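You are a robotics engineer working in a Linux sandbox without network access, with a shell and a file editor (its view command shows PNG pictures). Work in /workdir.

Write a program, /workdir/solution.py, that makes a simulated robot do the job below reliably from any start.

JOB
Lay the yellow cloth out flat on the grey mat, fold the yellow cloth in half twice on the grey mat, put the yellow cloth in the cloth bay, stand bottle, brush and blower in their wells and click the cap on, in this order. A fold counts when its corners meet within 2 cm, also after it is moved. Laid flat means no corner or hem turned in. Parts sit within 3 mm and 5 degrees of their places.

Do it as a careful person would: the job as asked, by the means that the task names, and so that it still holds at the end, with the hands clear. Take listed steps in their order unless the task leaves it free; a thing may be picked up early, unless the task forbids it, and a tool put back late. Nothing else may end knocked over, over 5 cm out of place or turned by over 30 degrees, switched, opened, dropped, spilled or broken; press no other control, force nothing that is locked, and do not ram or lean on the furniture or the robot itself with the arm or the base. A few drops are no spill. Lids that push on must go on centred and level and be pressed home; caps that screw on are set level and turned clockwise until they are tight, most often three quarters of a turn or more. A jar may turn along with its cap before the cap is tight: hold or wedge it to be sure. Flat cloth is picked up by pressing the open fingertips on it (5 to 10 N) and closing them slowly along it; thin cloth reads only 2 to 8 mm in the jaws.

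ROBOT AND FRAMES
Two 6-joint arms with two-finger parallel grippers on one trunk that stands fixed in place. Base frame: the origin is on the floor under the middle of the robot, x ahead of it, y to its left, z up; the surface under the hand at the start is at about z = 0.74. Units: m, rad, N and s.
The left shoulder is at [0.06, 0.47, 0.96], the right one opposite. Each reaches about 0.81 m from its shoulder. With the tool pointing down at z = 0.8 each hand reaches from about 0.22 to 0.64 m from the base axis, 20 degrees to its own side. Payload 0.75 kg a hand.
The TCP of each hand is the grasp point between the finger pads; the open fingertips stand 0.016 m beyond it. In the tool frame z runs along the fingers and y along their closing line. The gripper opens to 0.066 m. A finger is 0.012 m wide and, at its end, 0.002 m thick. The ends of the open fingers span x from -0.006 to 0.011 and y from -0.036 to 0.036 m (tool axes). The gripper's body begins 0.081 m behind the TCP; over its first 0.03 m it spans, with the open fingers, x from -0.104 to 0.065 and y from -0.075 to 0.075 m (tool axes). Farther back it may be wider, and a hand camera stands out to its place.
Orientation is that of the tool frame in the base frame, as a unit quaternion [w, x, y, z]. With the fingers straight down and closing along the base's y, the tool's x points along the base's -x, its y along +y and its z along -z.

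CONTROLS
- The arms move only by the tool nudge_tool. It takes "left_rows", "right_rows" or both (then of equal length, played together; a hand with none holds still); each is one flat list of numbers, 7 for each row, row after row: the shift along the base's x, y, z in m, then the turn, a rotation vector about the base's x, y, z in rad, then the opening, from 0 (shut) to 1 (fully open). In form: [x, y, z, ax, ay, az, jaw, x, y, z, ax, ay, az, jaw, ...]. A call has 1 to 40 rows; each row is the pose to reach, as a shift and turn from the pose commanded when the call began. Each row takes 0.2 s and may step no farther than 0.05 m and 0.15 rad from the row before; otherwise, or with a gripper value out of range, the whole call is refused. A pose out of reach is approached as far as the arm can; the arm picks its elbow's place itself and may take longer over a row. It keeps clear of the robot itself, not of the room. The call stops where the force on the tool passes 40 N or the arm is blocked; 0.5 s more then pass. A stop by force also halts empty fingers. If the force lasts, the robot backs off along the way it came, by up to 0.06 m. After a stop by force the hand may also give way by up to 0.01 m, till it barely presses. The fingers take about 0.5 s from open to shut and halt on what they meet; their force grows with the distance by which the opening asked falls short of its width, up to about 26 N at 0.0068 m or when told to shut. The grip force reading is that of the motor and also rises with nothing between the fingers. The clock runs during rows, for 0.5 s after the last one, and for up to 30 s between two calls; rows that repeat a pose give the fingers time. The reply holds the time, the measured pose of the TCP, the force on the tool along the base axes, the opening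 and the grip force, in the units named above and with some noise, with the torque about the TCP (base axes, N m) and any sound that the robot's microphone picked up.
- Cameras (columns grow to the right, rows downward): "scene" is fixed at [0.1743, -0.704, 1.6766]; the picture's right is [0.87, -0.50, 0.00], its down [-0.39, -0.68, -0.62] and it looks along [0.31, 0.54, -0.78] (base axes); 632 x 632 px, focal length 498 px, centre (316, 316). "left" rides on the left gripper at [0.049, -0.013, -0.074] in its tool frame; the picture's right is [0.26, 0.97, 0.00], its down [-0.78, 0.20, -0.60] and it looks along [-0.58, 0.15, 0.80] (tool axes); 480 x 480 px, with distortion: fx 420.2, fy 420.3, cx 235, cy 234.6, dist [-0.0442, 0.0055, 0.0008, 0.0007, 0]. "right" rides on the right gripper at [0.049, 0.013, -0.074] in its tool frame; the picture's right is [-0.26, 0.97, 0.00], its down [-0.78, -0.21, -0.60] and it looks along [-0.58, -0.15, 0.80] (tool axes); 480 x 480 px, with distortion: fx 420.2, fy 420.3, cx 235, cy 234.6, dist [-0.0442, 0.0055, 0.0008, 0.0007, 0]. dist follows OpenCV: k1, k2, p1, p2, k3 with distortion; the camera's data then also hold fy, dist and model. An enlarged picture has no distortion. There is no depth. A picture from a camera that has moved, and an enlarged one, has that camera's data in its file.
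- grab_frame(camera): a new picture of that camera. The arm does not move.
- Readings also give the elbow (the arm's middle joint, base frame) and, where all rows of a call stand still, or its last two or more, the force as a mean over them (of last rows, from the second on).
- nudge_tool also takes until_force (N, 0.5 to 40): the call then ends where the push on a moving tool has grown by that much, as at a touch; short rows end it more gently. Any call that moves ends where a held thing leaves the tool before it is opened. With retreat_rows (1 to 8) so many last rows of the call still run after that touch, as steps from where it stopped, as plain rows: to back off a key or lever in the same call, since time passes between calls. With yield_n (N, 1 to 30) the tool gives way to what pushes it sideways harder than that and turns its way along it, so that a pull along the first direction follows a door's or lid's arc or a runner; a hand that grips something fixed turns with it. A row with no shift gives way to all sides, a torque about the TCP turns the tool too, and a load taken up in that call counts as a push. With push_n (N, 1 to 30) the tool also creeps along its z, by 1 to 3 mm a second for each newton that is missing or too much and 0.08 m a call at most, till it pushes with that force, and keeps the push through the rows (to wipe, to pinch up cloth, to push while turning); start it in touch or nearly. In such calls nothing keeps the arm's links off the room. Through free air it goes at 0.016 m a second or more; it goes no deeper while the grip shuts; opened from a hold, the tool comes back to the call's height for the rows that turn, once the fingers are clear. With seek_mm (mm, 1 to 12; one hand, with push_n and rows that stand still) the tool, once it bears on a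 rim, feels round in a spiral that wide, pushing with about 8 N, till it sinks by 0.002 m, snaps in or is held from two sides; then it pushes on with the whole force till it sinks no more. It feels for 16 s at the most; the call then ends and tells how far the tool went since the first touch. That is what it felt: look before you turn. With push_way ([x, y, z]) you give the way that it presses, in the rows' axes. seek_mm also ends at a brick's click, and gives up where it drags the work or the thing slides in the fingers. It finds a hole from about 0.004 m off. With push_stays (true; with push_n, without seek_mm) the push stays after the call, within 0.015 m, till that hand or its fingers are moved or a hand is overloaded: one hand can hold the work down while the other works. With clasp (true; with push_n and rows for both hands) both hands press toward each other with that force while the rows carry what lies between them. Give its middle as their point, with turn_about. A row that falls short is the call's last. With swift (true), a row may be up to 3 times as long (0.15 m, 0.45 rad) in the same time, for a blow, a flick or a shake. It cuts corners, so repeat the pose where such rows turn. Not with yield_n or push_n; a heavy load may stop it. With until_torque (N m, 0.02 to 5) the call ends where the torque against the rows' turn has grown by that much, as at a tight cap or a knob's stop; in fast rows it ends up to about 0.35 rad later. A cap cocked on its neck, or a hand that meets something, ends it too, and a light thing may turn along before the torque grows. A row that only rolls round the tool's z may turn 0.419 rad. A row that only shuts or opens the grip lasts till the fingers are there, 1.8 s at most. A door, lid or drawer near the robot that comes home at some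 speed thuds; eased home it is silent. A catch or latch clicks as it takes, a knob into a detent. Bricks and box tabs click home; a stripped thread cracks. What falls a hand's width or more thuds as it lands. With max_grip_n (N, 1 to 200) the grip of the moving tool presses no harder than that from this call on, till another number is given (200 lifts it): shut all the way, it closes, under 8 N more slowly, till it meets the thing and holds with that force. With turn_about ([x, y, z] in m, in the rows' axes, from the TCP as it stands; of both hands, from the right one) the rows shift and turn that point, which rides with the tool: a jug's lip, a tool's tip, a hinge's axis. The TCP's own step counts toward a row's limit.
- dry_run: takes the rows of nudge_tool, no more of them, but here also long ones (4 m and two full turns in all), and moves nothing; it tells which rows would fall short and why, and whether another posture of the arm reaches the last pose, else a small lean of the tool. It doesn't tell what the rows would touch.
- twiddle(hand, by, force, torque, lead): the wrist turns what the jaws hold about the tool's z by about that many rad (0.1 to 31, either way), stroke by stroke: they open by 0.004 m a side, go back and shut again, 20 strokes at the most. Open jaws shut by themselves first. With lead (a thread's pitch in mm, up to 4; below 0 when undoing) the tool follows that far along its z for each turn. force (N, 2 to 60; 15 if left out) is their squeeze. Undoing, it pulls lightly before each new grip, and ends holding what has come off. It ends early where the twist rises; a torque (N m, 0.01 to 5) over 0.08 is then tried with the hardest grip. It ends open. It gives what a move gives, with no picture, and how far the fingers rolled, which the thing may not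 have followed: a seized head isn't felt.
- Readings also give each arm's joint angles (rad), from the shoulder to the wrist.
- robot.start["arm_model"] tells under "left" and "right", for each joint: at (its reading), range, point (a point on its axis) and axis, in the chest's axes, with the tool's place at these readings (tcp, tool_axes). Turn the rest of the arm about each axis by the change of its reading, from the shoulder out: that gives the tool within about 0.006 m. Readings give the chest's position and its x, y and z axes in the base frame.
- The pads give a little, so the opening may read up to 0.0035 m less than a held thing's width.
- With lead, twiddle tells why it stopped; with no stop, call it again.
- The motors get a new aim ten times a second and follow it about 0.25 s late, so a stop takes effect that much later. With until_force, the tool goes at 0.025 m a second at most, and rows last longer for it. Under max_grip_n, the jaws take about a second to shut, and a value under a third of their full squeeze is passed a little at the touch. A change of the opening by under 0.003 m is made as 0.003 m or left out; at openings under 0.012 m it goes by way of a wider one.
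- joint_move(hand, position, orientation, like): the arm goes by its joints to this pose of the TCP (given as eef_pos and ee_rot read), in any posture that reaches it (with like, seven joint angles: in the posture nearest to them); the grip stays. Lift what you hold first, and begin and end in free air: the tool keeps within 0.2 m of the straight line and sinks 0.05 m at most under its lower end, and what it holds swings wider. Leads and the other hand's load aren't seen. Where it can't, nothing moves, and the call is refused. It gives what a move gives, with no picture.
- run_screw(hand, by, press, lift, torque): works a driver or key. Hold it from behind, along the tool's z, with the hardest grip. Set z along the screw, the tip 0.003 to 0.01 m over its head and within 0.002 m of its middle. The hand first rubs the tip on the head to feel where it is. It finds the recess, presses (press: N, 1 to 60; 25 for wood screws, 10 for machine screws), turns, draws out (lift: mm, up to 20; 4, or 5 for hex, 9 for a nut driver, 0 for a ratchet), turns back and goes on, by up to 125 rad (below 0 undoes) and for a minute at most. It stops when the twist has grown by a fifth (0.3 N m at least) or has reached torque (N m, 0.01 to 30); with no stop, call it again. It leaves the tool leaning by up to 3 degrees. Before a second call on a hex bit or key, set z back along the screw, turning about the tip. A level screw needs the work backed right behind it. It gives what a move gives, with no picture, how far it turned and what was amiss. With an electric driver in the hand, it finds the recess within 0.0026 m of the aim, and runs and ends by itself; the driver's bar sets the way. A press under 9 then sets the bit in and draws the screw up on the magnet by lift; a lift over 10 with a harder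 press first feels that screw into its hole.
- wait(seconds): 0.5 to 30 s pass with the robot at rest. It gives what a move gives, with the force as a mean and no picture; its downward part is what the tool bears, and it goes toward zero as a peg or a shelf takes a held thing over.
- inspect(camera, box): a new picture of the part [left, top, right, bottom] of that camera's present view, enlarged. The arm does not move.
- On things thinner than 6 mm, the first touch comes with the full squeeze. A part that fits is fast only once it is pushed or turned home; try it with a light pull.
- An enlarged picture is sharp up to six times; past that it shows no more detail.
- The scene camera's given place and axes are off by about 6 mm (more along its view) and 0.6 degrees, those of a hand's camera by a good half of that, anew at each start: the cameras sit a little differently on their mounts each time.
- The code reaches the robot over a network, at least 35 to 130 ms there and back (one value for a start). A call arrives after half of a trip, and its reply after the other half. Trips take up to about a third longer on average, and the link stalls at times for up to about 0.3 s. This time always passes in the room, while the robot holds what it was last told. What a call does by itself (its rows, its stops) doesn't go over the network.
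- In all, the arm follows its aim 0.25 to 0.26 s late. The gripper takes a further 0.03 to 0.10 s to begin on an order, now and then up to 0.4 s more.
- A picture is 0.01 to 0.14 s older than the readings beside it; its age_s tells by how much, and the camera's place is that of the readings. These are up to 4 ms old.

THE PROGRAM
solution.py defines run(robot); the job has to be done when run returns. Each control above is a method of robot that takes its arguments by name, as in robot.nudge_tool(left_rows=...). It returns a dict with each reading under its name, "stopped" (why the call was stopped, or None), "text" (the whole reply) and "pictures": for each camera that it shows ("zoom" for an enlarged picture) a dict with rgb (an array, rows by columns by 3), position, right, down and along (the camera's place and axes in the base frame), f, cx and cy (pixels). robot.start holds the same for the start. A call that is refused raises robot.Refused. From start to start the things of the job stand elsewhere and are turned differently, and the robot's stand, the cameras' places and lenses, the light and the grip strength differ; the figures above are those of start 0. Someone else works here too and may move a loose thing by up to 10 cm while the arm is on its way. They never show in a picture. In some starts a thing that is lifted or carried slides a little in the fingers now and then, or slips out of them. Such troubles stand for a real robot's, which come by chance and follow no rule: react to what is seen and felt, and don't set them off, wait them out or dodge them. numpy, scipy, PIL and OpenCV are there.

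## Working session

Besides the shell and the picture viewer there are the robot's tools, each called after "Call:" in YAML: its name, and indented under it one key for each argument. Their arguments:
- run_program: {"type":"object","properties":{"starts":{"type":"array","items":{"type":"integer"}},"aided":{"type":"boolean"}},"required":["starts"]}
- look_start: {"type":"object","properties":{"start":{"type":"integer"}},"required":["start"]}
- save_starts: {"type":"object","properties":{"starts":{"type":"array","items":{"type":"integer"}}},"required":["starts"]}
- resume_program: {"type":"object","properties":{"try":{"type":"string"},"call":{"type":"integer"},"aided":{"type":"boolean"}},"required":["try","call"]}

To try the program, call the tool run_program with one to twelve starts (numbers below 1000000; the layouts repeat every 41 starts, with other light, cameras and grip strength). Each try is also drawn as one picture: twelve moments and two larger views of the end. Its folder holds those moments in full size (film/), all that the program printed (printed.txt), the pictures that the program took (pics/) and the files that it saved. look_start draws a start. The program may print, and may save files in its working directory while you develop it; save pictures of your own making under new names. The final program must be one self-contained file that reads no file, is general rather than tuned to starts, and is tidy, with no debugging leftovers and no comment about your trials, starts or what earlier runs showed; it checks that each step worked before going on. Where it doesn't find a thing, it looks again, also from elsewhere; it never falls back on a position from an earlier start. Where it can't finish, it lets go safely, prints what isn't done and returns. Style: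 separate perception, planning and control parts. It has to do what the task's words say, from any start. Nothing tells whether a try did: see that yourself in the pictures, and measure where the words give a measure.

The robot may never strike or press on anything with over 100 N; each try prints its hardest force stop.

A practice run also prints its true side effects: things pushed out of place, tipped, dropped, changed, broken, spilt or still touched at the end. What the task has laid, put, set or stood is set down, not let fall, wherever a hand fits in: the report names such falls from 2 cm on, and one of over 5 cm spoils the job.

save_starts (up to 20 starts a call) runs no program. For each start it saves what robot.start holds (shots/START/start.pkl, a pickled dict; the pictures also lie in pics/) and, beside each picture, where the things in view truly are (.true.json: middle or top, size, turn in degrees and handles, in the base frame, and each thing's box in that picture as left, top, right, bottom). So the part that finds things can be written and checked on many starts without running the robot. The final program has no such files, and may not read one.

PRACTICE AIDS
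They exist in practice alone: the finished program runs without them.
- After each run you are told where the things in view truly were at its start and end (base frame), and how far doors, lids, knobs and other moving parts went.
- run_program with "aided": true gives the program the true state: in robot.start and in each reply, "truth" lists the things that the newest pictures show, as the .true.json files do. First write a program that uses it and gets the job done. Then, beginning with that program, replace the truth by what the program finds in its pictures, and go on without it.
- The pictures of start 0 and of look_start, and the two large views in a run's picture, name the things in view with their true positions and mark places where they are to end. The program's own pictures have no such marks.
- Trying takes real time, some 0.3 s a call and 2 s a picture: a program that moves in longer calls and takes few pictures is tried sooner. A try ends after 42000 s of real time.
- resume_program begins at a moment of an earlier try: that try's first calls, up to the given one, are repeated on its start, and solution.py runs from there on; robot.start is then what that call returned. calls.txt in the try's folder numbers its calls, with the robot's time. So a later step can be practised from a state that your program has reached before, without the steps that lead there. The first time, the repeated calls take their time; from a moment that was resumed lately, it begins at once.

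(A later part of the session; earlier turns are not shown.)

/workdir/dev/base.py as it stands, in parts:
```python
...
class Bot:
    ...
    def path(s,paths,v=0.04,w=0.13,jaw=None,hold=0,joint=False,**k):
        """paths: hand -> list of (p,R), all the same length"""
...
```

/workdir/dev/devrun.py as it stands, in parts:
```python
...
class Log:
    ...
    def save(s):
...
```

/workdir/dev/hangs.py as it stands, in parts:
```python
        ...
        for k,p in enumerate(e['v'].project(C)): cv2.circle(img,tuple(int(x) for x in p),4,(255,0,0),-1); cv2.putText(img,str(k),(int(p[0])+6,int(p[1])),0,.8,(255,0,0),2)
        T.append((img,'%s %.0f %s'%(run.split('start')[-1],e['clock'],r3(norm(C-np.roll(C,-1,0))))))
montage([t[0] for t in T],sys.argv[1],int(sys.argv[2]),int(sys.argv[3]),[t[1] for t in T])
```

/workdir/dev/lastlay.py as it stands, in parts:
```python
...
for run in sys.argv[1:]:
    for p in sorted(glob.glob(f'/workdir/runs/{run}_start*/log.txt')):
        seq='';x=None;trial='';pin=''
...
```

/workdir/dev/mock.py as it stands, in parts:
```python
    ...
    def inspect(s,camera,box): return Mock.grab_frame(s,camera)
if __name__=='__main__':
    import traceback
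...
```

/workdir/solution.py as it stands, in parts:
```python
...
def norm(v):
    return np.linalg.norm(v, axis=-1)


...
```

Call:
run_program:
  starts: [1001,1002,1003,1004,1005,1006,1007,1008,1009,1010,1011,1012]

```text
start 1001: the program ran to its end; ended at 1809 s after 1183 calls; force stops 0; side effects: none; picture: runs/082_start1001/film.png
truly, at the start (base frame, m): yellow cloth middle [0.496, 0.171, 0.76], its own corners [[0.392, 0.208, 0.753], [0.443, 0.12, 0.741], [0.589, 0.069, 0.743], [0.462, 0.258, 0.741]], 23% lying open; grey mat top [0.485, -0.17, 0.74], turned -90.0 degrees; cloth bay top [0.473, -0.52, 0.752], turned -90.0 degrees; screen cleaner bottle middle [0.3, -0.321, 0.756], turned -180.0 degrees; red vent brush middle [0.321, -0.493, 0.79], turned 141.0 degrees; black dust blower middle [0.315, -0.619, 0.798], turned -149.0 degrees; blue spray cap middle [0.322, -0.442, 0.762], turned -9.0 degrees; cleaning board middle [0.467, -0.52, 0.744], turned -90.0 degrees; blue cleaning case middle [0.502, -0.52, 0.762], turned -90.0 degrees
truly, at the end (base frame, m): yellow cloth middle [0.472, -0.54, 0.759], its own corners [[0.558, -0.48, 0.762], [0.547, -0.473, 0.756], [0.558, -0.465, 0.753], [0.549, -0.487, 0.771]], 25% lying open; grey mat top [0.485, -0.17, 0.74], turned -90.0 degrees; cloth bay top [0.474, -0.52, 0.752], turned -90.0 degrees; screen cleaner bottle middle [0.602, -0.458, 0.803], turned 114.0 degrees; red vent brush middle [0.603, -0.515, 0.794], turned 99.0 degrees; black dust blower middle [0.601, -0.579, 0.802], turned -163.0 degrees; blue spray cap middle [0.602, -0.458, 0.844], turned -8.0 degrees; cleaning board middle [0.467, -0.52, 0.744], turned -90.0 degrees; blue cleaning case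 middle [0.503, -0.52, 0.762], turned -90.0 degrees
674 s: the first fold looks 15 mm from even
744 s: the second fold looks 24 mm from even
781 s: the cloth in the bay looks 35 mm from even
the cloth: the cloth in the bay was uneven
1535 s: the first fold looks 16 mm from even
1602 s: the second fold looks 16 mm from even
1666 s: the cloth in the bay looks 20 mm from even
Done; the cloth in the bay may be uneven

start 1002: the program ran to its end; ended at 563 s after 359 calls; force stops 0; side effects: none; picture: runs/082_start1002/film.png
truly, at the start (base frame, m): yellow cloth middle [0.57, 0.221, 0.758], its own corners [[0.458, 0.223, 0.744], [0.518, 0.15, 0.741], [0.681, 0.195, 0.743], [0.528, 0.317, 0.741]], 22% lying open; grey mat top [0.485, -0.12, 0.74], turned -90.0 degrees; cloth bay top [0.473, -0.47, 0.752], turned -90.0 degrees; screen cleaner bottle middle [0.306, -0.429, 0.799], turned -76.0 degrees; red vent brush middle [0.299, -0.486, 0.79], turned -75.0 degrees; black dust blower middle [0.307, -0.585, 0.798], turned -126.0 degrees; blue spray cap middle [0.405, -0.324, 0.752], turned -177.0 degrees; cleaning board middle [0.467, -0.47, 0.744], turned -90.0 degrees; blue cleaning case middle [0.502, -0.47, 0.762], turned -90.0 degrees
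truly, at the end (base frame, m): yellow cloth middle [0.474, -0.472, 0.756], its own corners [[0.556, -0.404, 0.755], [0.557, -0.399, 0.753], [0.55, -0.405, 0.763], [0.556, -0.403, 0.76]], 25% lying open; grey mat top [0.485, -0.12, 0.74], turned -90.0 degrees; cloth bay top [0.473, -0.47, 0.752], turned -90.0 degrees; screen cleaner bottle middle [0.601, -0.407, 0.803], turned -91.0 degrees; red vent brush middle [0.6, -0.465, 0.794], turned -117.0 degrees; black dust blower middle [0.601, -0.528, 0.802], turned -142.0 degrees; blue spray cap middle [0.601, -0.407, 0.844], turned -170.0 degrees; cleaning board middle [0.467, -0.47, 0.744], turned -90.0 degrees; blue cleaning case middle [0.502, -0.47, 0.762], turned -90.0 degrees
314 s: the first fold looks 8 mm from even
389 s: the second fold looks 25 mm from even
426 s: the cloth in the bay looks 7 mm from even
Done

start 1003: the program ran to its end; ended at 1499 s after 923 calls; force stops 1, the hardest at 40 N; side effects: none; picture: runs/082_start1003/film.png
truly, at the start (base frame, m): yellow cloth middle [0.486, 0.188, 0.76], its own corners [[0.399, 0.252, 0.741], [0.415, 0.132, 0.741], [0.575, 0.096, 0.741], [0.484, 0.294, 0.741]], 22% lying open; grey mat top [0.485, -0.12, 0.74], turned -90.0 degrees; cloth bay top [0.473, -0.47, 0.752], turned -90.0 degrees; screen cleaner bottle middle [0.302, -0.347, 0.799], turned -42.0 degrees; red vent brush middle [0.325, -0.518, 0.79], turned -19.0 degrees; black dust blower middle [0.329, -0.565, 0.798], turned -90.0 degrees; blue spray cap middle [0.307, -0.446, 0.762], turned 107.0 degrees; cleaning board middle [0.467, -0.47, 0.744], turned -90.0 degrees; blue cleaning case middle [0.502, -0.47, 0.762], turned -90.0 degrees
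truly, at the end (base frame, m): yellow cloth middle [0.462, -0.47, 0.757], its own corners [[0.535, -0.393, 0.764], [0.535, -0.389, 0.758], [0.534, -0.401, 0.77], [0.54, -0.401, 0.764]], 25% lying open; grey mat top [0.485, -0.12, 0.74], turned -90.0 degrees; cloth bay top [0.473, -0.47, 0.752], turned -90.0 degrees; screen cleaner bottle middle [0.601, -0.407, 0.803], turned -70.0 degrees; red vent brush middle [0.601, -0.465, 0.794], turned -33.0 degrees; black dust blower middle [0.6, -0.529, 0.802], turned -118.0 degrees; blue spray cap middle [0.601, -0.407, 0.844], turned 102.0 degrees; cleaning board middle [0.467, -0.47, 0.744], turned -90.0 degrees; blue cleaning case middle [0.502, -0.47, 0.762], turned -90.0 degrees
299 s: the first fold looks 13 mm from even
370 s: the second fold looks 13 mm from even
407 s: the cloth in the bay looks 20 mm from even
the cloth: the cloth in the bay was uneven
1151 s: the first fold looks 13 mm from even
1219 s: the second fold looks 19 mm from even
1280 s: the cloth in the bay looks 15 mm from even
seating the cap: the cap does not go in
Done

start 1004: the program ran to its end; ended at 890 s after 509 calls; force stops 0; side effects: none; picture: runs/082_start1004/film.png
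truly, at the start (base frame, m): yellow cloth middle [0.584, 0.185, 0.76], its own corners [[0.496, 0.238, 0.745], [0.521, 0.181, 0.741], [0.649, 0.098, 0.741], [0.567, 0.279, 0.741]], 20% lying open; grey mat top [0.485, -0.12, 0.74], turned -90.0 degrees; cloth bay top [0.473, -0.47, 0.752], turned -90.0 degrees; screen cleaner bottle middle [0.383, -0.265, 0.756], turned 3.0 degrees; red vent brush middle [0.329, -0.498, 0.79], turned -90.0 degrees; black dust blower middle [0.332, -0.578, 0.798], turned 11.0 degrees; blue spray cap middle [0.308, -0.355, 0.762], turned 115.0 degrees; cleaning board middle [0.467, -0.47, 0.744], turned -90.0 degrees
truly, at the end (base frame, m): yellow cloth middle [0.472, -0.475, 0.757], its own corners [[0.554, -0.404, 0.763], [0.548, -0.407, 0.759], [0.553, -0.408, 0.758], [0.544, -0.407, 0.771]], 25% lying open; grey mat top [0.485, -0.12, 0.74], turned -90.0 degrees; cloth bay top [0.473, -0.47, 0.752], turned -90.0 degrees; screen cleaner bottle middle [0.601, -0.407, 0.803], turned -87.0 degrees; red vent brush middle [0.6, -0.467, 0.794], turned -90.0 degrees; black dust blower middle [0.6, -0.528, 0.802], turned -20.0 degrees; blue spray cap middle [0.601, -0.407, 0.844], turned 90.0 degrees; cleaning board middle [0.467, -0.47, 0.744], turned -90.0 degrees; blue cleaning case middle [0.502, -0.47, 0.762], turned -90.0 degrees
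spreading: the right hand cannot hold the cloth there
spreading: the cloth is out of reach
639 s: the first fold looks 9 mm from even
711 s: the second fold looks 25 mm from even
749 s: the cloth in the bay looks 13 mm from even
Done

start 1005: the program ran to its end; ended at 1517 s after 829 calls; force stops 0; side effects: none; picture: runs/082_start1005/film.png
truly, at the start (base frame, m): yellow cloth middle [0.537, 0.245, 0.76], its own corners [[0.437, 0.288, 0.747], [0.462, 0.229, 0.741], [0.6, 0.133, 0.741], [0.527, 0.334, 0.741]], 23% lying open; cloth bay top [0.473, -0.47, 0.752], turned -90.0 degrees; screen cleaner bottle middle [0.301, -0.425, 0.799], turned 69.0 degrees; red vent brush middle [0.403, -0.646, 0.75], turned 6.0 degrees; black dust blower middle [0.306, -0.556, 0.798], turned -81.0 degrees; blue spray cap middle [0.307, -0.489, 0.762], turned 88.0 degrees; cleaning board middle [0.467, -0.47, 0.744], turned -90.0 degrees; blue cleaning case middle [0.502, -0.47, 0.762], turned -90.0 degrees; leaflet middle [0.768, -0.042, 0.873], turned -79.0 degrees; white lead plug middle [0.596, -0.643, 0.752], turned 0.0 degrees
truly, at the end (base frame, m): yellow cloth middle [0.427, -0.081, 0.744], its own corners [[0.269, -0.223, 0.745], [0.284, 0.04, 0.741], [0.582, 0.078, 0.746], [0.56, -0.22, 0.741]], 90% lying open; cloth bay top [0.474, -0.47, 0.752], turned -90.0 degrees; screen cleaner bottle middle [0.301, -0.425, 0.799], turned 69.0 degrees; red vent brush middle [0.403, -0.646, 0.75], turned 6.0 degrees; black dust blower middle [0.306, -0.556, 0.798], turned -81.0 degrees; blue spray cap middle [0.307, -0.489, 0.762], turned 88.0 degrees; cleaning board middle [0.467, -0.47, 0.744], turned -90.0 degrees; blue cleaning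 case middle [0.503, -0.47, 0.762], turned -90.0 degrees
289 s: the first fold looks 11 mm from even
358 s: the second fold looks 20 mm from even
394 s: the cloth in the bay looks 22 mm from even
the cloth: the cloth in the bay was uneven
spreading: no second corner is in reach
the cloth: the cloth does not lie flat
Stopped: Failed('the cloth does not lie flat')
Not done: lay the cloth flat, fold it twice and put it in the bay, stand the bottle in its well, stand the brush in its well, stand the blower in its well, click the cap on

start 1006: the program ran to its end; ended at 1526 s after 846 calls; force stops 0; side effects: none; picture: runs/082_start1006/film.png
truly, at the start (base frame, m): yellow cloth middle [0.448, 0.125, 0.761], its own corners [[0.377, 0.207, 0.746], [0.378, 0.127, 0.741], [0.451, -0.001, 0.742], [0.471, 0.217, 0.741]], 21% lying open; grey mat top [0.485, -0.17, 0.74], turned -90.0 degrees; screen cleaner bottle middle [0.323, -0.393, 0.799], turned 81.0 degrees; red vent brush middle [0.337, -0.538, 0.79], turned -139.0 degrees; black dust blower middle [0.307, -0.469, 0.798], turned 10.0 degrees; blue spray cap middle [0.379, -0.373, 0.752], turned 179.0 degrees; cleaning board middle [0.467, -0.52, 0.744], turned -90.0 degrees; blue cleaning case middle [0.502, -0.52, 0.762], turned -90.0 degrees
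truly, at the end (base frame, m): yellow cloth middle [0.484, -0.128, 0.743], its own corners [[0.336, -0.278, 0.746], [0.34, 0.025, 0.751], [0.548, 0.024, 0.75], [0.544, -0.276, 0.746]], 81% lying open; grey mat top [0.485, -0.17, 0.74], turned -90.0 degrees; cloth bay top [0.473, -0.52, 0.752], turned -90.0 degrees; screen cleaner bottle middle [0.33, -0.624, 0.799], turned 67.0 degrees; red vent brush middle [0.337, -0.538, 0.79], turned -139.0 degrees; black dust blower middle [0.316, -0.722, 0.79], turned -5.0 degrees; blue spray cap middle [0.39, -0.695, 0.754], turned -94.0 degrees; cleaning board middle [0.467, -0.52, 0.744], turned -90.0 degrees; blue cleaning case middle [0.502, -0.52, 0.762], turned -90.0 degrees
782 s: the first fold looks 19 mm from even
856 s: the second fold looks 28 mm from even
921 s: the cloth in the bay looks 28 mm from even
the cloth: the cloth in the bay was uneven
the cloth: the cloth does not lie flat
Stopped: Failed('the cloth does not lie flat')
Not done: lay the cloth flat, fold it twice and put it in the bay, stand the bottle in its well, stand the brush in its well, stand the blower in its well, click the cap on

start 1007: the program ran to its end; ended at 1517 s after 890 calls; force stops 1, the hardest at 40 N; side effects: none; picture: runs/082_start1007/film.png
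truly, at the start (base frame, m): yellow cloth middle [0.543, 0.233, 0.76], its own corners [[0.429, 0.237, 0.753], [0.49, 0.188, 0.741], [0.637, 0.205, 0.741], [0.508, 0.329, 0.741]], 23% lying open; grey mat top [0.485, -0.12, 0.74], turned -90.0 degrees; cloth bay top [0.473, -0.47, 0.752], turned -90.0 degrees; screen cleaner bottle middle [0.329, -0.375, 0.799], turned -90.0 degrees; red vent brush middle [0.322, -0.521, 0.79], turned 96.0 degrees; black dust blower middle [0.302, -0.579, 0.798], turned -26.0 degrees; blue spray cap middle [0.281, -0.429, 0.752], turned 93.0 degrees; cleaning board middle [0.467, -0.47, 0.744], turned -90.0 degrees; blue cleaning case middle [0.502, -0.47, 0.762], turned -90.0 degrees
truly, at the end (base frame, m): yellow cloth middle [0.433, -0.103, 0.743], its own corners [[0.281, -0.246, 0.741], [0.287, 0.048, 0.741], [0.589, 0.055, 0.744], [0.572, -0.247, 0.755]], 94% lying open; grey mat top [0.485, -0.12, 0.74], turned -90.0 degrees; cloth bay top [0.473, -0.47, 0.752], turned -90.0 degrees; screen cleaner bottle middle [0.364, -0.644, 0.791], turned -103.0 degrees; red vent brush middle [0.322, -0.521, 0.79], turned 96.0 degrees; black dust blower middle [0.302, -0.579, 0.798], turned -26.0 degrees; blue spray cap middle [0.281, -0.429, 0.752], turned 93.0 degrees; cleaning board middle [0.467, -0.47, 0.744], turned -90.0 degrees; blue cleaning case middle [0.502, -0.47, 0.762], turned -90.0 degrees
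spreading: a pinch came up empty
620 s: the first fold looks 27 mm from even
694 s: the second fold looks 19 mm from even
730 s: the cloth in the bay looks 43 mm from even
the cloth: the cloth in the bay was uneven
spreading: a pinch came up empty
the cloth: the cloth does not lie flat
Stopped: Failed('the cloth does not lie flat')
Not done: lay the cloth flat, fold it twice and put it in the bay, stand the bottle in its well, stand the brush in its well, stand the blower in its well, click the cap on

start 1008: the program ran to its end; ended at 1540 s after 961 calls; force stops 0; side effects: none; picture: runs/082_start1008/film.png
truly, at the start (base frame, m): yellow cloth middle [0.468, 0.249, 0.759], its own corners [[0.349, 0.257, 0.747], [0.408, 0.193, 0.746], [0.59, 0.211, 0.745], [0.441, 0.353, 0.741]], 22% lying open; grey mat top [0.485, -0.07, 0.74], turned -90.0 degrees; cloth bay top [0.473, -0.42, 0.752], turned -90.0 degrees; screen cleaner bottle middle [0.3, -0.445, 0.799], turned 164.0 degrees; red vent brush middle [0.346, -0.46, 0.79], turned 88.0 degrees; black dust blower middle [0.326, -0.544, 0.798], turned 5.0 degrees; blue spray cap middle [0.339, -0.339, 0.762], turned 138.0 degrees; cleaning board middle [0.467, -0.42, 0.744], turned -90.0 degrees; blue cleaning case middle [0.502, -0.42, 0.762], turned -90.0 degrees; white lead plug middle [0.596, -0.593, 0.752], turned 0.0 degrees
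truly, at the end (base frame, m): yellow cloth middle [0.466, -0.407, 0.756], its own corners [[0.524, -0.322, 0.77], [0.529, -0.324, 0.767], [0.523, -0.329, 0.772], [0.524, -0.321, 0.765]], 26% lying open; grey mat top [0.485, -0.07, 0.74], turned -90.0 degrees; cloth bay top [0.474, -0.42, 0.752], turned -90.0 degrees; screen cleaner bottle middle [0.602, -0.357, 0.803], turned 164.0 degrees; red vent brush middle [0.601, -0.415, 0.794], turned 132.0 degrees; black dust blower middle [0.602, -0.477, 0.802], turned -26.0 degrees; blue spray cap middle [0.602, -0.357, 0.844], turned 100.0 degrees; cleaning board middle [0.467, -0.42, 0.744], turned -90.0 degrees; blue cleaning case middle [0.503, -0.42, 0.762], turned -90.0 degrees; white lead plug middle [0.596, -0.593, 0.752], turned 0.0 degrees
256 s: the first fold looks 14 mm from even
326 s: the second fold looks 11 mm from even
362 s: the cloth in the bay looks 17 mm from even
the cloth: the cloth in the bay was uneven
1294 s: the first fold looks 13 mm from even
1368 s: the second fold looks 15 mm from even
1404 s: the cloth in the bay looks 9 mm from even
Done

start 1009: the program ran to its end; ended at 706 s after 500 calls; force stops 0; side effects: none; picture: runs/082_start1009/film.png
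truly, at the start (base frame, m): yellow cloth middle [0.496, 0.224, 0.761], its own corners [[0.394, 0.264, 0.745], [0.444, 0.186, 0.742], [0.584, 0.169, 0.741], [0.485, 0.34, 0.741]], 21% lying open; cloth bay top [0.473, -0.47, 0.752], turned -90.0 degrees; screen cleaner bottle middle [0.329, -0.375, 0.799], turned -90.0 degrees; red vent brush middle [0.379, -0.651, 0.75], turned 169.0 degrees; black dust blower middle [0.329, -0.565, 0.798], turned -90.0 degrees; blue spray cap middle [0.329, -0.44, 0.762], turned -90.0 degrees; cleaning board middle [0.467, -0.47, 0.744], turned -90.0 degrees; blue cleaning case middle [0.502, -0.47, 0.762], turned -90.0 degrees
truly, at the end (base frame, m): yellow cloth middle [0.465, -0.481, 0.756], its own corners [[0.526, -0.401, 0.755], [0.529, -0.397, 0.753], [0.538, -0.405, 0.755], [0.538, -0.403, 0.754]], 26% lying open; grey mat top [0.485, -0.12, 0.74], turned -90.0 degrees; cloth bay top [0.473, -0.47, 0.752], turned -90.0 degrees; screen cleaner bottle middle [0.601, -0.407, 0.803], turned -59.0 degrees; red vent brush middle [0.601, -0.465, 0.794], turned 100.0 degrees; black dust blower middle [0.6, -0.527, 0.802], turned -115.0 degrees; blue spray cap middle [0.601, -0.407, 0.844], turned -91.0 degrees; cleaning board middle [0.467, -0.47, 0.744], turned -90.0 degrees; blue cleaning case middle [0.502, -0.47, 0.762], turned -90.0 degrees
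408 s: the first fold looks 8 mm from even
474 s: the second fold looks 26 mm from even
510 s: the cloth in the bay looks 13 mm from even
Done

start 1010: the program ran to its end; ended at 618 s after 424 calls; force stops 0; side effects: none; picture: runs/082_start1010/film.png
truly, at the start (base frame, m): yellow cloth middle [0.468, 0.117, 0.759], its own corners [[0.357, 0.141, 0.749], [0.41, 0.073, 0.745], [0.556, 0.084, 0.741], [0.442, 0.226, 0.753]], 23% lying open; grey mat top [0.435, -0.17, 0.74], turned -90.0 degrees; cloth bay top [0.423, -0.52, 0.752], turned -90.0 degrees; screen cleaner bottle middle [0.279, -0.425, 0.799], turned -90.0 degrees; red vent brush middle [0.269, -0.596, 0.79], turned 127.0 degrees; black dust blower middle [0.246, -0.72, 0.758], turned 7.0 degrees; blue spray cap middle [0.279, -0.49, 0.762], turned -90.0 degrees; cleaning board middle [0.417, -0.52, 0.744], turned -90.0 degrees; blue cleaning case middle [0.452, -0.52, 0.762], turned -90.0 degrees; leaflet middle [0.751, -0.203, 0.873], turned -83.0 degrees; white lead plug middle [0.546, -0.693, 0.752], turned 0.0 degrees
truly, at the end (base frame, m): yellow cloth middle [0.426, -0.525, 0.757], its own corners [[0.489, -0.448, 0.754], [0.491, -0.452, 0.753], [0.503, -0.449, 0.756], [0.512, -0.448, 0.753]], 26% lying open; cloth bay top [0.423, -0.52, 0.752], turned -90.0 degrees; screen cleaner bottle middle [0.551, -0.457, 0.803], turned -88.0 degrees; red vent brush middle [0.551, -0.515, 0.794], turned 111.0 degrees; black dust blower middle [0.552, -0.577, 0.802], turned 106.0 degrees; blue spray cap middle [0.551, -0.457, 0.844], turned -93.0 degrees; cleaning board middle [0.417, -0.52, 0.744], turned -90.0 degrees; blue cleaning case middle [0.452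, -0.52, 0.762], turned -90.0 degrees
332 s: the first fold looks 12 mm from even
401 s: the second fold looks 16 mm from even
450 s: the cloth in the bay looks 14 mm from even
Done

start 1011: the program ran to its end; ended at 824 s after 465 calls; force stops 0; side effects: none; picture: runs/082_start1011/film.png
truly, at the start (base frame, m): yellow cloth middle [0.416, 0.137, 0.76], its own corners [[0.313, 0.194, 0.754], [0.356, 0.112, 0.741], [0.493, 0.058, 0.741], [0.436, 0.239, 0.741]], 22% lying open; grey mat top [0.435, -0.17, 0.74], turned -90.0 degrees; cloth bay top [0.423, -0.52, 0.752], turned -90.0 degrees; screen cleaner bottle middle [0.283, -0.326, 0.756], turned 179.0 degrees; red vent brush middle [0.292, -0.466, 0.79], turned -139.0 degrees; black dust blower middle [0.279, -0.615, 0.798], turned -90.0 degrees; blue spray cap middle [0.366, -0.366, 0.752], turned 175.0 degrees; cleaning board middle [0.417, -0.52, 0.744], turned -90.0 degrees; blue cleaning case middle [0.452, -0.52, 0.762], turned -90.0 degrees; leaflet middle [0.712, -0.269, 0.873], turned -88.0 degrees
truly, at the end (base frame, m): yellow cloth middle [0.419, -0.526, 0.757], its own corners [[0.503, -0.46, 0.753], [0.494, -0.455, 0.765], [0.501, -0.456, 0.758], [0.498, -0.459, 0.755]], 25% lying open; grey mat top [0.435, -0.17, 0.74], turned -90.0 degrees; cloth bay top [0.423, -0.52, 0.752], turned -90.0 degrees; screen cleaner bottle middle [0.551, -0.457, 0.803], turned -144.0 degrees; red vent brush middle [0.55, -0.517, 0.794], turned 175.0 degrees; black dust blower middle [0.55, -0.579, 0.802], turned -105.0 degrees; blue spray cap middle [0.551, -0.457, 0.844], turned -136.0 degrees; cleaning board middle [0.417, -0.52, 0.744], turned -90.0 degrees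; blue cleaning case middle [0.452, -0.52, 0.762], turned -90.0 degrees
581 s: the first fold looks 10 mm from even
652 s: the second fold looks 11 mm from even
690 s: the cloth in the bay looks 10 mm from even
Done

start 1012: the program ran to its end; ended at 1400 s after 843 calls; force stops 1, the hardest at 40 N; side effects: none; picture: runs/082_start1012/film.png
truly, at the start (base frame, m): yellow cloth middle [0.524, 0.204, 0.76], its own corners [[0.423, 0.261, 0.751], [0.447, 0.187, 0.741], [0.6, 0.089, 0.741], [0.554, 0.315, 0.741]], 26% lying open; grey mat top [0.435, -0.07, 0.74], turned -90.0 degrees; cloth bay top [0.423, -0.42, 0.752], turned -90.0 degrees; screen cleaner bottle middle [0.287, -0.295, 0.799], turned 27.0 degrees; red vent brush middle [0.279, -0.448, 0.79], turned -90.0 degrees; black dust blower middle [0.279, -0.515, 0.798], turned -90.0 degrees; blue spray cap middle [0.225, -0.373, 0.752], turned 81.0 degrees; cleaning board middle [0.417, -0.42, 0.744], turned -90.0 degrees; blue cleaning case middle [0.452, -0.42, 0.762], turned -90.0 degrees; white lead plug middle [0.546, -0.593, 0.752], turned 0.0 degrees; grey lead plug middle [0.533, -0.653, 0.752], turned -2.0 degrees; white lead middle [0.64, -0.593, 0.751]
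truly, at the end (base frame, m): yellow cloth middle [0.409, -0.428, 0.756], its own corners [[0.478, -0.364, 0.769], [0.475, -0.36, 0.769], [0.479, -0.343, 0.763], [0.477, -0.341, 0.763]], 26% lying open; grey mat top [0.435, -0.07, 0.74], turned -90.0 degrees; cloth bay top [0.423, -0.42, 0.752], turned -90.0 degrees; screen cleaner bottle middle [0.55, -0.358, 0.803], turned -17.0 degrees; red vent brush middle [0.552, -0.417, 0.794], turned -85.0 degrees; black dust blower middle [0.552, -0.479, 0.802], turned -120.0 degrees; blue spray cap middle [0.314, -0.595, 0.752], turned 0.0 degrees; cleaning board middle [0.417, -0.42, 0.744], turned -90.0 degrees; blue cleaning case middle [0.452, -0.42, 0.762], turned -90.0 degrees; white lead plug middle [0.546, -0.593, 0.752], turned 0.0 degrees; grey lead plug middle [0.533, -0.653, 0.752], turned -2.0 degrees; blue lead plug middle [0.503, -0.708, 0.752], turned -4.0 degrees
spreading: the cloth slipped out
876 s: the first fold looks 11 mm from even
948 s: the second fold looks 23 mm from even
1012 s: the cloth in the bay looks 32 mm from even
Stopped: Failed('the cap is not in its place')
Not done: click the cap on; the cloth in the bay may be uneven
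```

```bash
cd /workdir; cp solution.py solution_082.py; python - <<'E'
import numpy as np
C={1001:[[0.558,-0.48,0.762],[0.547,-0.473,0.756],[0.558,-0.465,0.753],[0.549,-0.487,0.771]],
1002:[[0.556,-0.404,0.755],[0.557,-0.399,0.753],[0.55,-0.405,0.763],[0.556,-0.403,0.76]],
1003:[[0.535,-0.393,0.764],[0.535,-0.389,0.758],[0.534,-0.401,0.77],[0.54,-0.401,0.764]],
1004:[[0.554,-0.404,0.763],[0.548,-0.407,0.759],[0.553,-0.408,0.758],[0.544,-0.407,0.771]],
1008:[[0.524,-0.322,0.77],[0.529,-0.324,0.767],[0.523,-0.329,0.772],[0.524,-0.321,0.765]],
1009:[[0.526,-0.401,0.755],[0.529,-0.397,0.753],[0.538,-0.405,0.755],[0.538,-0.403,0.754]],
1010:[[0.489,-0.448,0.754],[0.491,-0.452,0.753],[0.503,-0.449,0.756],[0.512,-0.448,0.753]],
1011:[[0.503,-0.46,0.753],[0.494,-0.455,0.765],[0.501,-0.456,0.758],[0.498,-0.459,0.755]],
1012:[[0.478,-0.364,0.769],[0.475,-0.36,0.769],[0.479,-0.343,0.763],[0.477,-0.341,0.763]]}
for k,c in C.items():
    c=np.array(c); print(k,round(1000*np.linalg.norm(c[:,None]-c,axis=2).max(),1))
E
ls runs/082_start1012; ls runs/082_start1012/pics | tail -8; ls runs/082_start1012/pics | wc -l; head -c 600 runs/082_start1012/calls.txt; echo; tail -n 45 runs/082_start1012/calls.txt | cut -c1-150
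```

```text
1001 29.8
1002 13.6
1003 17.0
1004 15.8
1008 10.7
1009 12.6
1010 23.0
1011 15.8
1012 23.8
calls.txt
film
film.png
pics
printed.txt
solution.py
885_right.json
885_right.png
891_right.json
891_right.png
894_right.json
894_right.png
896_right.json
896_right.png
502
1 4.0 s nudge_tool
2 4.1 s grab_frame
3 4.4 s grab_frame
4 7.9 s nudge_tool
5 8.0 s grab_frame
6 13.2 s nudge_tool
7 13.3 s grab_frame
8 13.5 s grab_frame
9 18.3 s nudge_tool
10 18.4 s grab_frame
11 18.6 s grab_frame
12 22.2 s nudge_tool
13 22.3 s grab_frame
14 22.5 s grab_frame
15 27.3 s nudge_tool
16 27.4 s grab_frame
17 27.6 s grab_frame
18 33.3 s nudge_tool
19 33.4 s grab_frame
20 33.6 s grab_frame
21 42.9 s nudge_tool
22 43.0 s grab_frame
23 45.5 s nudge_tool
24 45.6 s grab_frame
25 47.0 s nudge_tool
26 49.4 s nudge_tool
27 50.5 s nudge_tool
28 51.5 s nudge_tool
29 53.3 s nudge_tool
30 53
799 1324.2 s nudge_tool
800 1326.0 s nudge_tool
801 1332.7 s nudge_tool
802 1332.8 s grab_frame
803 1339.3 s nudge_tool
804 1339.4 s grab_frame
805 1343.0 s nudge_tool
806 1343.2 s grab_frame
807 1344.4 s nudge_tool
808 1346.2 s nudge_tool
809 1347.2 s nudge_tool
810 1348.7 s nudge_tool
811 1348.8 s grab_frame
812 1351.0 s nudge_tool
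813 1352.9 s nudge_tool
814 1353.0 s grab_frame
815 1354.6 s nudge_tool
816 1354.7 s grab_frame
817 1356.1 s nudge_tool
818 1357.1 s nudge_tool
819 1358.3 s nudge_tool
820 1360.2 s nudge_tool
821 1366.8 s nudge_tool
822 1366.9 s grab_frame
823 1373.4 s nudge_tool
824 1373.5 s grab_frame
825 1377.3 s nudge_tool
826 1377.4 s grab_frame
827 1378.6 s nudge_tool
828 1380.4 s nudge_tool
829 1381.5 s nudge_tool
830 1382.6 s nudge_tool
831 1384.0 s nudge_tool
832 1384.1 s grab_frame
833 1386.3 s nudge_tool
834 1388.2 s nudge_tool
835 1388.3 s grab_frame
836 1389.9 s nudge_tool
837 1390.0 s grab_frame
838 1391.4 s nudge_tool
839 1392.4 s nudge_tool
840 1393.2 s nudge_tool
841 1394.3 s nudge_tool
842 1396.1 s nudge_tool
843 1400.0 s nudge_tool
```

```bash
cd /workdir; cat src/o_parts.py
```

```text
# ======================================================================================================
# Control: the parts
# ======================================================================================================
class PartWork:
    """Finds the parts, moves them out of the cloth's way, and seats them; all with the right hand."""
    SQUEEZE = {"bottle": 16, "brush": 14, "blower": 7, "cap": 14}
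    SINK_TRIES = {"bottle": 3, "brush": 3, "blower": 1, "cap": 6}  # with one grip; a miss tilts a part in the fingers
    # Where a missing part is looked for: x and y in the case's frame, and the swing of the view.
    SEARCH = [(-0.13, -0.12, -0.9), (-0.13, 0.1, 0.9), (-0.14, 0.0, 0.0), (0.05, 0.0, 0.0), (0.0, 0.25, 0.3), (0.0, -0.22, -0.3),
              (0.2, 0.0, 0.0), (-0.1, 0.4, 0.5)]

    def __init__(self, rig, views):
        self.rig, self.room, self.calibration = rig, rig.room, rig.calibration
        self.held = None  # the pose of the part in the hand, in the tool's frame
        self.seated = []
        self.nudges = {name: cycle(0.0017 * np.array([LEVEL, LEVEL, AHEAD, -AHEAD, LEFTWARD, -LEFTWARD])) for name in PROFILES}
        self.heard_before = 0  # how many sounds had been heard before a part was last taken
        self.overview = [Sight(view, self.calibration) for view in views if view.camera == "right"][:4]
        for name in ("blower", "bottle", "brush", "cap"):
            part = locate_part(name, self.overview, self.room)
            if part is not None:
                self.room.parts[name] = part
                for sight in self.overview:
                    sight.hide(part)

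    # ------------------------------------------------------------------------------------------ looking
    def sights(self, views, name):
        return [Sight(view, self.calibration, [part for part in self.room.parts.values() if part.name != name]) for view in views]

    def look_at(self, name, target, distance, **how):
        return self.sights(self.rig.sight({"right": target}, distance, **how), name)

    def search(self, name):
        """Look for a part where it last was, then all round the case."""
        last = self.room.parts.get(name)
        looks = [(self.calibration.case([x, y, TABLE]), swing) for x, y, swing in self.SEARCH]
        for target, swing in ([] if last is None else [(at_height(last.middle, TABLE), 0.0)]) + looks:
            sights = self.look_at(name, target, 0.34, swing=swing, tilt=-0.2)
            part = locate_part(name, sights, self.room) if sights else None
            if part is not None:
                self.room.parts[name] = part
                return part
        self.room.parts.pop(name, None)
        raise Failed(f"the {name} is not to be seen")

    def examine(self, name):
        """The part as a close look shows it; the cap's open end is told from its darkness."""
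        part = self.room.parts.get(name) or self.search(name)
        for _ in range(3):
            swings = [0.0]
            if name == "cap" and part.lying:
                swings = [wrap(bearing(way * part.axis) - bearing(part.middle - SHOULDER["right"])) for way in (1, -1)]
            sights = [sight for swing in swings for sight in
                      self.look_at(name, part.middle, 0.2, swing=np.clip(swing, -2.5, 2.5), tilt=0.15 if len(swings) > 1 else -0.2)]
            seen = locate_part(name, sights, self.room, part) if sights else part
            if seen is not None and (norm(seen.middle - part.middle) < 0.03 or name != "cap"):
                self.room.parts[name] = right_way_round(sights, seen, self.room.case) if name == "cap" else seen
                return self.room.parts[name]
            part = self.room.parts[name] = seen or self.search(name)
        raise Failed(f"the {name} does not stay in its place")

    # ------------------------------------------------------------------------------------------- moving
    def go_over(self, pose, **options):
        self.rig.travel({"right": self.rig.arm("right").joints(pose)}, hold=1, **options)

    def holds(self, part):
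        give = 0.014 if part.name == "blower" else 0.004
        return 2 * part.radii[1] - give < self.rig.opening["right"] < 2 * part.radii[1] + 0.003

    def pick(self, grip):
        """Look once more from over the part, take it and lift it."""
        rig, name = self.rig, grip.part.name
        self.go_over(grip.backed(grip.pose), jaws={"right": grip.opening / JAW_SPAN})
        part = follow_part(self.sights([rig.learn("right")], name), grip.part)
        if part is None:
            raise Failed(f"the {name} is no longer there")
        self.room.parts[name], grip = part, grip.on(part)
        rig.settle({"right": grip.backed(grip.pose)}, 0.003, 1)
        near = grip.pose.shifted(-0.004 * grip.pose.r[:, 2])
        stopped = rig.glide({"right": [near]}, 0.07)
        if stopped or rig.tool("right").gap(near)[0] > 0.007:
            rig.glide({"right": [grip.backed(grip.pose)]}, 0.07)
            raise Failed(f"something is in the way of the fingers at the {name}")
        rig.settle({"right": grip.pose}, 0.001, 2)
        rig.grip({"right": 0.0}, 1, max_grip_n=self.SQUEEZE[name])
        tool = rig.tool("right")
        held = tool.inv() @ part.pose
        planned = grip.pose.inv() @ part.pose
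        self.held = Pose([held.p[0], 0.0, held.p[2]], planned.r)
        if not self.holds(part):
            self.let_go(grip)
            raise Failed(f"the grip missed the {name}")
        del self.room.parts[name]
        self.look_in_hand(part, False)
        rig.load["right"] = np.column_stack([self.held(part.hull()), np.zeros(len(part.hull()))])
        rig.glide({"right": [tool.shifted((BAY_FLOOR + CARRY - part.bottom) * UP)]}, 0.08)

    def look_in_hand(self, part, lifted=True):
        """Measure how the part sits in the fingers and, over the wells, where the case is."""
        if not self.holds(part):
            raise Failed(f"the {part.name} has slipped out")
        tool = self.rig.tool("right")
        part, (sight,) = Part(part.name, tool @ self.held), self.sights([self.rig.look("right")], part.name)
        if self.room.pushed_case and norm(self.room.case.inv()(part.middle)[:2] - [0.128, 0]) < 0.08:
            sight.hide(part)
            self.room.pushed_case = follow_case(sight, self.room.case) or self.room.case
        self.held = tool.inv() @ held_part(sight, part, tool, lifted).pose

    def let_go(self, grip):
        rig = self.rig
        self.room.parts[grip.part.name] = Part(grip.part.name, rig.tool("right") @ self.held)
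        self.held = rig.load["right"] = None
        rig.grip({"right": grip.opening / JAW_SPAN}, 2, max_grip_n=200)
        rig.withdraw(["right"], grip.reach)

    def move(self, part, places):
        """Take a part to the first of the places that the arm can; a seat is felt into."""
        rig = self.rig
        plan = plan_move(self.room, rig.joints, part, places)
        if plan is None:
            return None
        grip, place, pose = plan
        self.pick(grip)
        try:
            self.go_over(aligned(pose, self.held, place).shifted(CARRY * UP), speed=0.15)
            self.look_in_hand(part)
            rig.glide({"right": [aligned(pose, self.held, place).shifted(LIFT * UP)]}, 0.08)
            self.look_in_hand(part)
            self.lower(place, pose)
        except Failed:
            self.set_aside(grip)
            raise
        self.let_go(grip)
        return place

    def lower(self, place, pose):
        rig = self.rig
        if place.bottom > BOARD_TOP + 0.002:
            return self.sink(place.name, pose)
        pose = aligned(pose, self.held, place)
        rig.glide({"right": [pose.shifted(0.006 * UP)]}, 0.06)
        rig.settle({"right": pose.shifted(0.004 * UP)}, 0.002, 1)
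        rig.glide({"right": [pose.shifted(-0.002 * UP)]}, 0.025)

    def descend(self, pose):
        """Go down to a pose in steps, each aimed anew, or until the part bears. The fingers stay over the wells."""
        rig, friction = self.rig, 3.0
        bottom = max(pose.p[2] - 0.002, CASE_TOP + 0.003 - (pose.r @ TIP)[2])
        for step in range(12):
            height, push = rig.tool("right").p[2], rig.force["right"][2]
            if height < bottom + 0.003 or push > friction + 3.5 and step:
                break
            friction = np.clip(push, friction, 6.5) if step < 3 else friction
            rig.glide({"right": [Pose(at_height(pose.p, max(bottom, height - (0.005 if step < 5 else 0.008))), pose.r)]}, 0.03)

    def sink(self, name, pose):
        """Lower the held part into its well, or the cap over the nozzle; where it lands on the rim, look and try again."""
        for nudge in islice(self.nudges[name], self.SINK_TRIES[name]):
            seat = seat_of(self.room, name)
            self.descend(aligned(pose, self.held, seat).shifted(nudge))
            self.look_in_hand(seat)
            if (self.rig.tool("right") @ self.held).p[2] < seat.pose.p[2] + PAST_THE_RIM[name]:
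                return
            self.rig.glide({"right": [aligned(pose, self.held, seat).shifted((LIFT + 0.005) * UP)]}, 0.04)
            self.look_in_hand(seat)
        raise Failed(f"the {name} does not go in")

    def set_aside(self, grip):
        """After a failure: set what is still in the fingers down at a bare place, and let go."""
        rig, part = self.rig, grip.part
        if rig.opening["right"] > 0.003:
            tool = rig.tool("right")
            now = Part(part.name, tool @ self.held)
            rig.glide({"right": [tool.shifted(max(0.002, BAY_FLOOR + CARRY - now.bottom) * UP)]}, 0.06)
            yaws = (None,) if abs(now.axis[2]) > 0.7 else (bearing(now.axis),)
            poses = [aligned(tool, self.held, place) for place in parking_places(self.room, part, self.overview, yaws)]
            pose = next((pose for pose in poses if grip.cost(self.room, pose, rig.joints) is not None), grip.pose)
            self.go_over(pose.shifted(CARRY * UP), speed=0.15)
            rig.glide({"right": [pose.shifted(-0.002 * UP)]}, 0.05)
            self.let_go(grip)
        else:
            self.held = rig.load["right"] = None
            rig.grip({"right": 1.0}, 1, max_grip_n=200)

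    # --------------------------------------------------------------------------------------------- steps
    def park(self, part):
        """Stand a part at a bare place; if no grip allows that, lay it down so that one will."""
        yaws = tuple(bearing(self.calibration.case.r[:, 0]) + np.array([0.5, -0.5, 0.25, -0.25, 0.0]) * np.pi)
        if not (self.move(part, parking_places(self.room, part, self.overview)[:8])
                or self.move(part, parking_places(self.room, part, self.overview, yaws)[:20])):
            raise Failed(f"the {part.name} is out of reach")

    def clear_the_way(self):
        for name in PROFILES:
            for _ in range(5):
                try:
                    if not in_the_way(self.room, self.room.parts.get(name) or self.search(name)):
                        break
                    part = self.examine(name)
                    if in_the_way(self.room, part):
                        self.park(part)
                except Failed as trouble:
                    print("clearing the way:", trouble)

    def press_cap(self, turn, push):
        """Press on the cap with the shut fingertips. Gives whether it was heard to snap home."""
        rig, top = self.rig, seat_of(self.room, "cap").pose([0, 0, PROFILES["cap"][-1][0]])
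        pose = Pose(top - turn @ TIP, turn)
        if rig.tool("right").gap(pose)[0] > 0.05:
            self.go_over(pose.shifted(0.04 * UP), jaws={"right": 0.0})
        else:
            rig.glide({"right": [pose.shifted(0.03 * UP)]}, 0.08)
        rig.glide({"right": [pose.shifted(0.02 * UP)]}, 0.04, jaws={"right": 0.0}, hold=2)
        rig.settle({"right": pose.shifted(0.012 * UP)}, 0.001, 3)
        rig.glide({"right": [pose.shifted(0.001 * UP)]}, 0.02)
        if rig.tool("right").p[2] > pose.p[2] + 0.0055:  # it sits cocked, and a light touch may right it
            push = 6
        rig.grip({"right": 0.0}, 12, push_n=push, push_way=[0, 0, -1])
        rig.send({"right": [(height * UP, LEVEL, 0.0) for height in np.linspace(0.012, 0.03 + push / 1000, 5)]})
        return any("snap" in sound for sound in rig.sounds[self.heard_before:])

    def click_cap(self):
        """Press the cap until it snaps. Gives whether it is then seen on the bottle."""
        turn = self.rig.tool("right").r
        for push in (25, 30, 30, 30):
            snapped = self.press_cap(turn, push)
            if not self.sits("cap", 0.004 if snapped else 0.012):
                return False
            if snapped:
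                return True
        print("the cap was not heard to click")
        return self.sits("cap")

    def sits(self, name, within=0.004):
        """Whether a look shows the part home in its seat."""
        seat = seat_of(self.room, name)
        sights = self.look_at(name, seat.middle, 0.2, tilt=0.25)
        case = sights and follow_case(sights[0], self.room.case, 0.008)
        if case:
            self.room.pushed_case = case
        else:
            self.find_case()
        seat = seat_of(self.room, name)
        seen = fit_edges(sights, seat, SEATED_PLAY) if sights and match(sights, seat) > 0.3 else None
        return (seen is not None and norm(seen.middle - seat.middle) < within
                and sights[0].match(seen, KEY_COLOURS[name][:1])[0] > 0.25)

    def find_case(self):
        """Measure where the case is now; the parts in its wells go with it."""
        room = self.room
        last = room.pushed_case = room.case
        for distance, y, swing in ((0.3, 0.0, 0.0), (0.4, 0.0, -0.4), (0.4, 0.12, 0.0), (0.4, -0.12, 0.0)):
            for sight in self.look_at(None, last([0.128, y, CASE_TOP]), distance, tilt=0.0, swing=swing):
                case = locate_case(sight, last) or follow_case(sight, last, 0.01)
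                if case:
                    room.pushed_case = case
                    room.parts.update({name: seat_of(room, name) for name in self.seated})
                    return
        raise Failed("the case is not to be seen")

    def seat(self, name):
        """Bring a part to its seat, by way of standing it up if need be."""
        troubled = False
        for _ in range(8):
            try:
                if troubled:
                    self.find_case()
                part = self.examine(name)
                if not part.upright:
                    self.park(part)
                    continue
                self.heard_before = len(self.rig.sounds)
                if not self.move(part, [seat_of(self.room, name)]):
                    raise Failed(f"the {name} is out of reach")
                if self.click_cap() if name == "cap" else self.sits(name):
                    self.seated.append(name)
                    return
            except Failed as trouble:
                print(f"seating the {name}:", trouble)
                troubled = True
        raise Failed(f"the {name} is not in its place")
```

```bash
cd /workdir; cat > dev/useq.py <<'E'
"""montage of an unaided try's pictures: useq.py out cols size run:t0:t1[:cams] ... (times in s)"""
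import sys,glob,os,json,re
from PIL import Image,ImageDraw
def pics(run):
    d='/workdir/runs/'+run.replace('_','_start'); out=[]
    T=[float(l.split()[1]) for l in open(d+'/calls.txt') if 'grab_frame' in l or 'inspect' in l]
    P=[p for p in sorted(glob.glob(d+'/pics/*.png'),key=lambda p:int(os.path.basename(p).split('_')[0])) if not os.path.basename(p).startswith('000')]
    return [(t,p) for t,p in zip(T,P)],len(T),len(P)
if __name__=='__main__':
    out,cols,size=sys.argv[1],int(sys.argv[2]),int(sys.argv[3]); S=[]
    for a in sys.argv[4:]:
        run,t0,t1,*c=a.split(':'); L,nt,np_=pics(run)
        if nt!=np_: print('mismatch',run,nt,np_)
        S+=[(run,t,p) for t,p in L if float(t0)<=t<=float(t1) and (not c or os.path.basename(p).split('_')[1][0] in c[0])]
    im=Image.new('RGB',(cols*size,-(-len(S)//cols)*size))
    for k,(run,t,p) in enumerate(S):
        x=Image.open(p).convert('RGB').resize((size,size)); ImageDraw.Draw(x).text((3,3),'%s %.0f %s'%(run[4:],t,os.path.basename(p)[:-4]),fill=(255,0,0)); im.paste(x,(k%cols*size,k//cols*size))
    im.save(out); print(len(S))
E
python dev/useq.py /tmp/a.png 6 300 082_1012:1130:1260; cat runs/082_start1012/pics/896_right.json | tr -d ' \n' | cut -c1-700
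```

```text
21
{"position":[0.3327,-0.5772,0.8824],"right":[0.9505,-0.3018,-0.0744],"down":[-0.2593,-0.9019,0.3454],"along":[-0.1714,-0.309,-0.9355],"f":420.2,"cx":235.0,"cy":234.6,"fy":420.3,"dist":[-0.0442,0.0055,0.0008,0.0007,0],"model":"radial","age_s":0.107}
```

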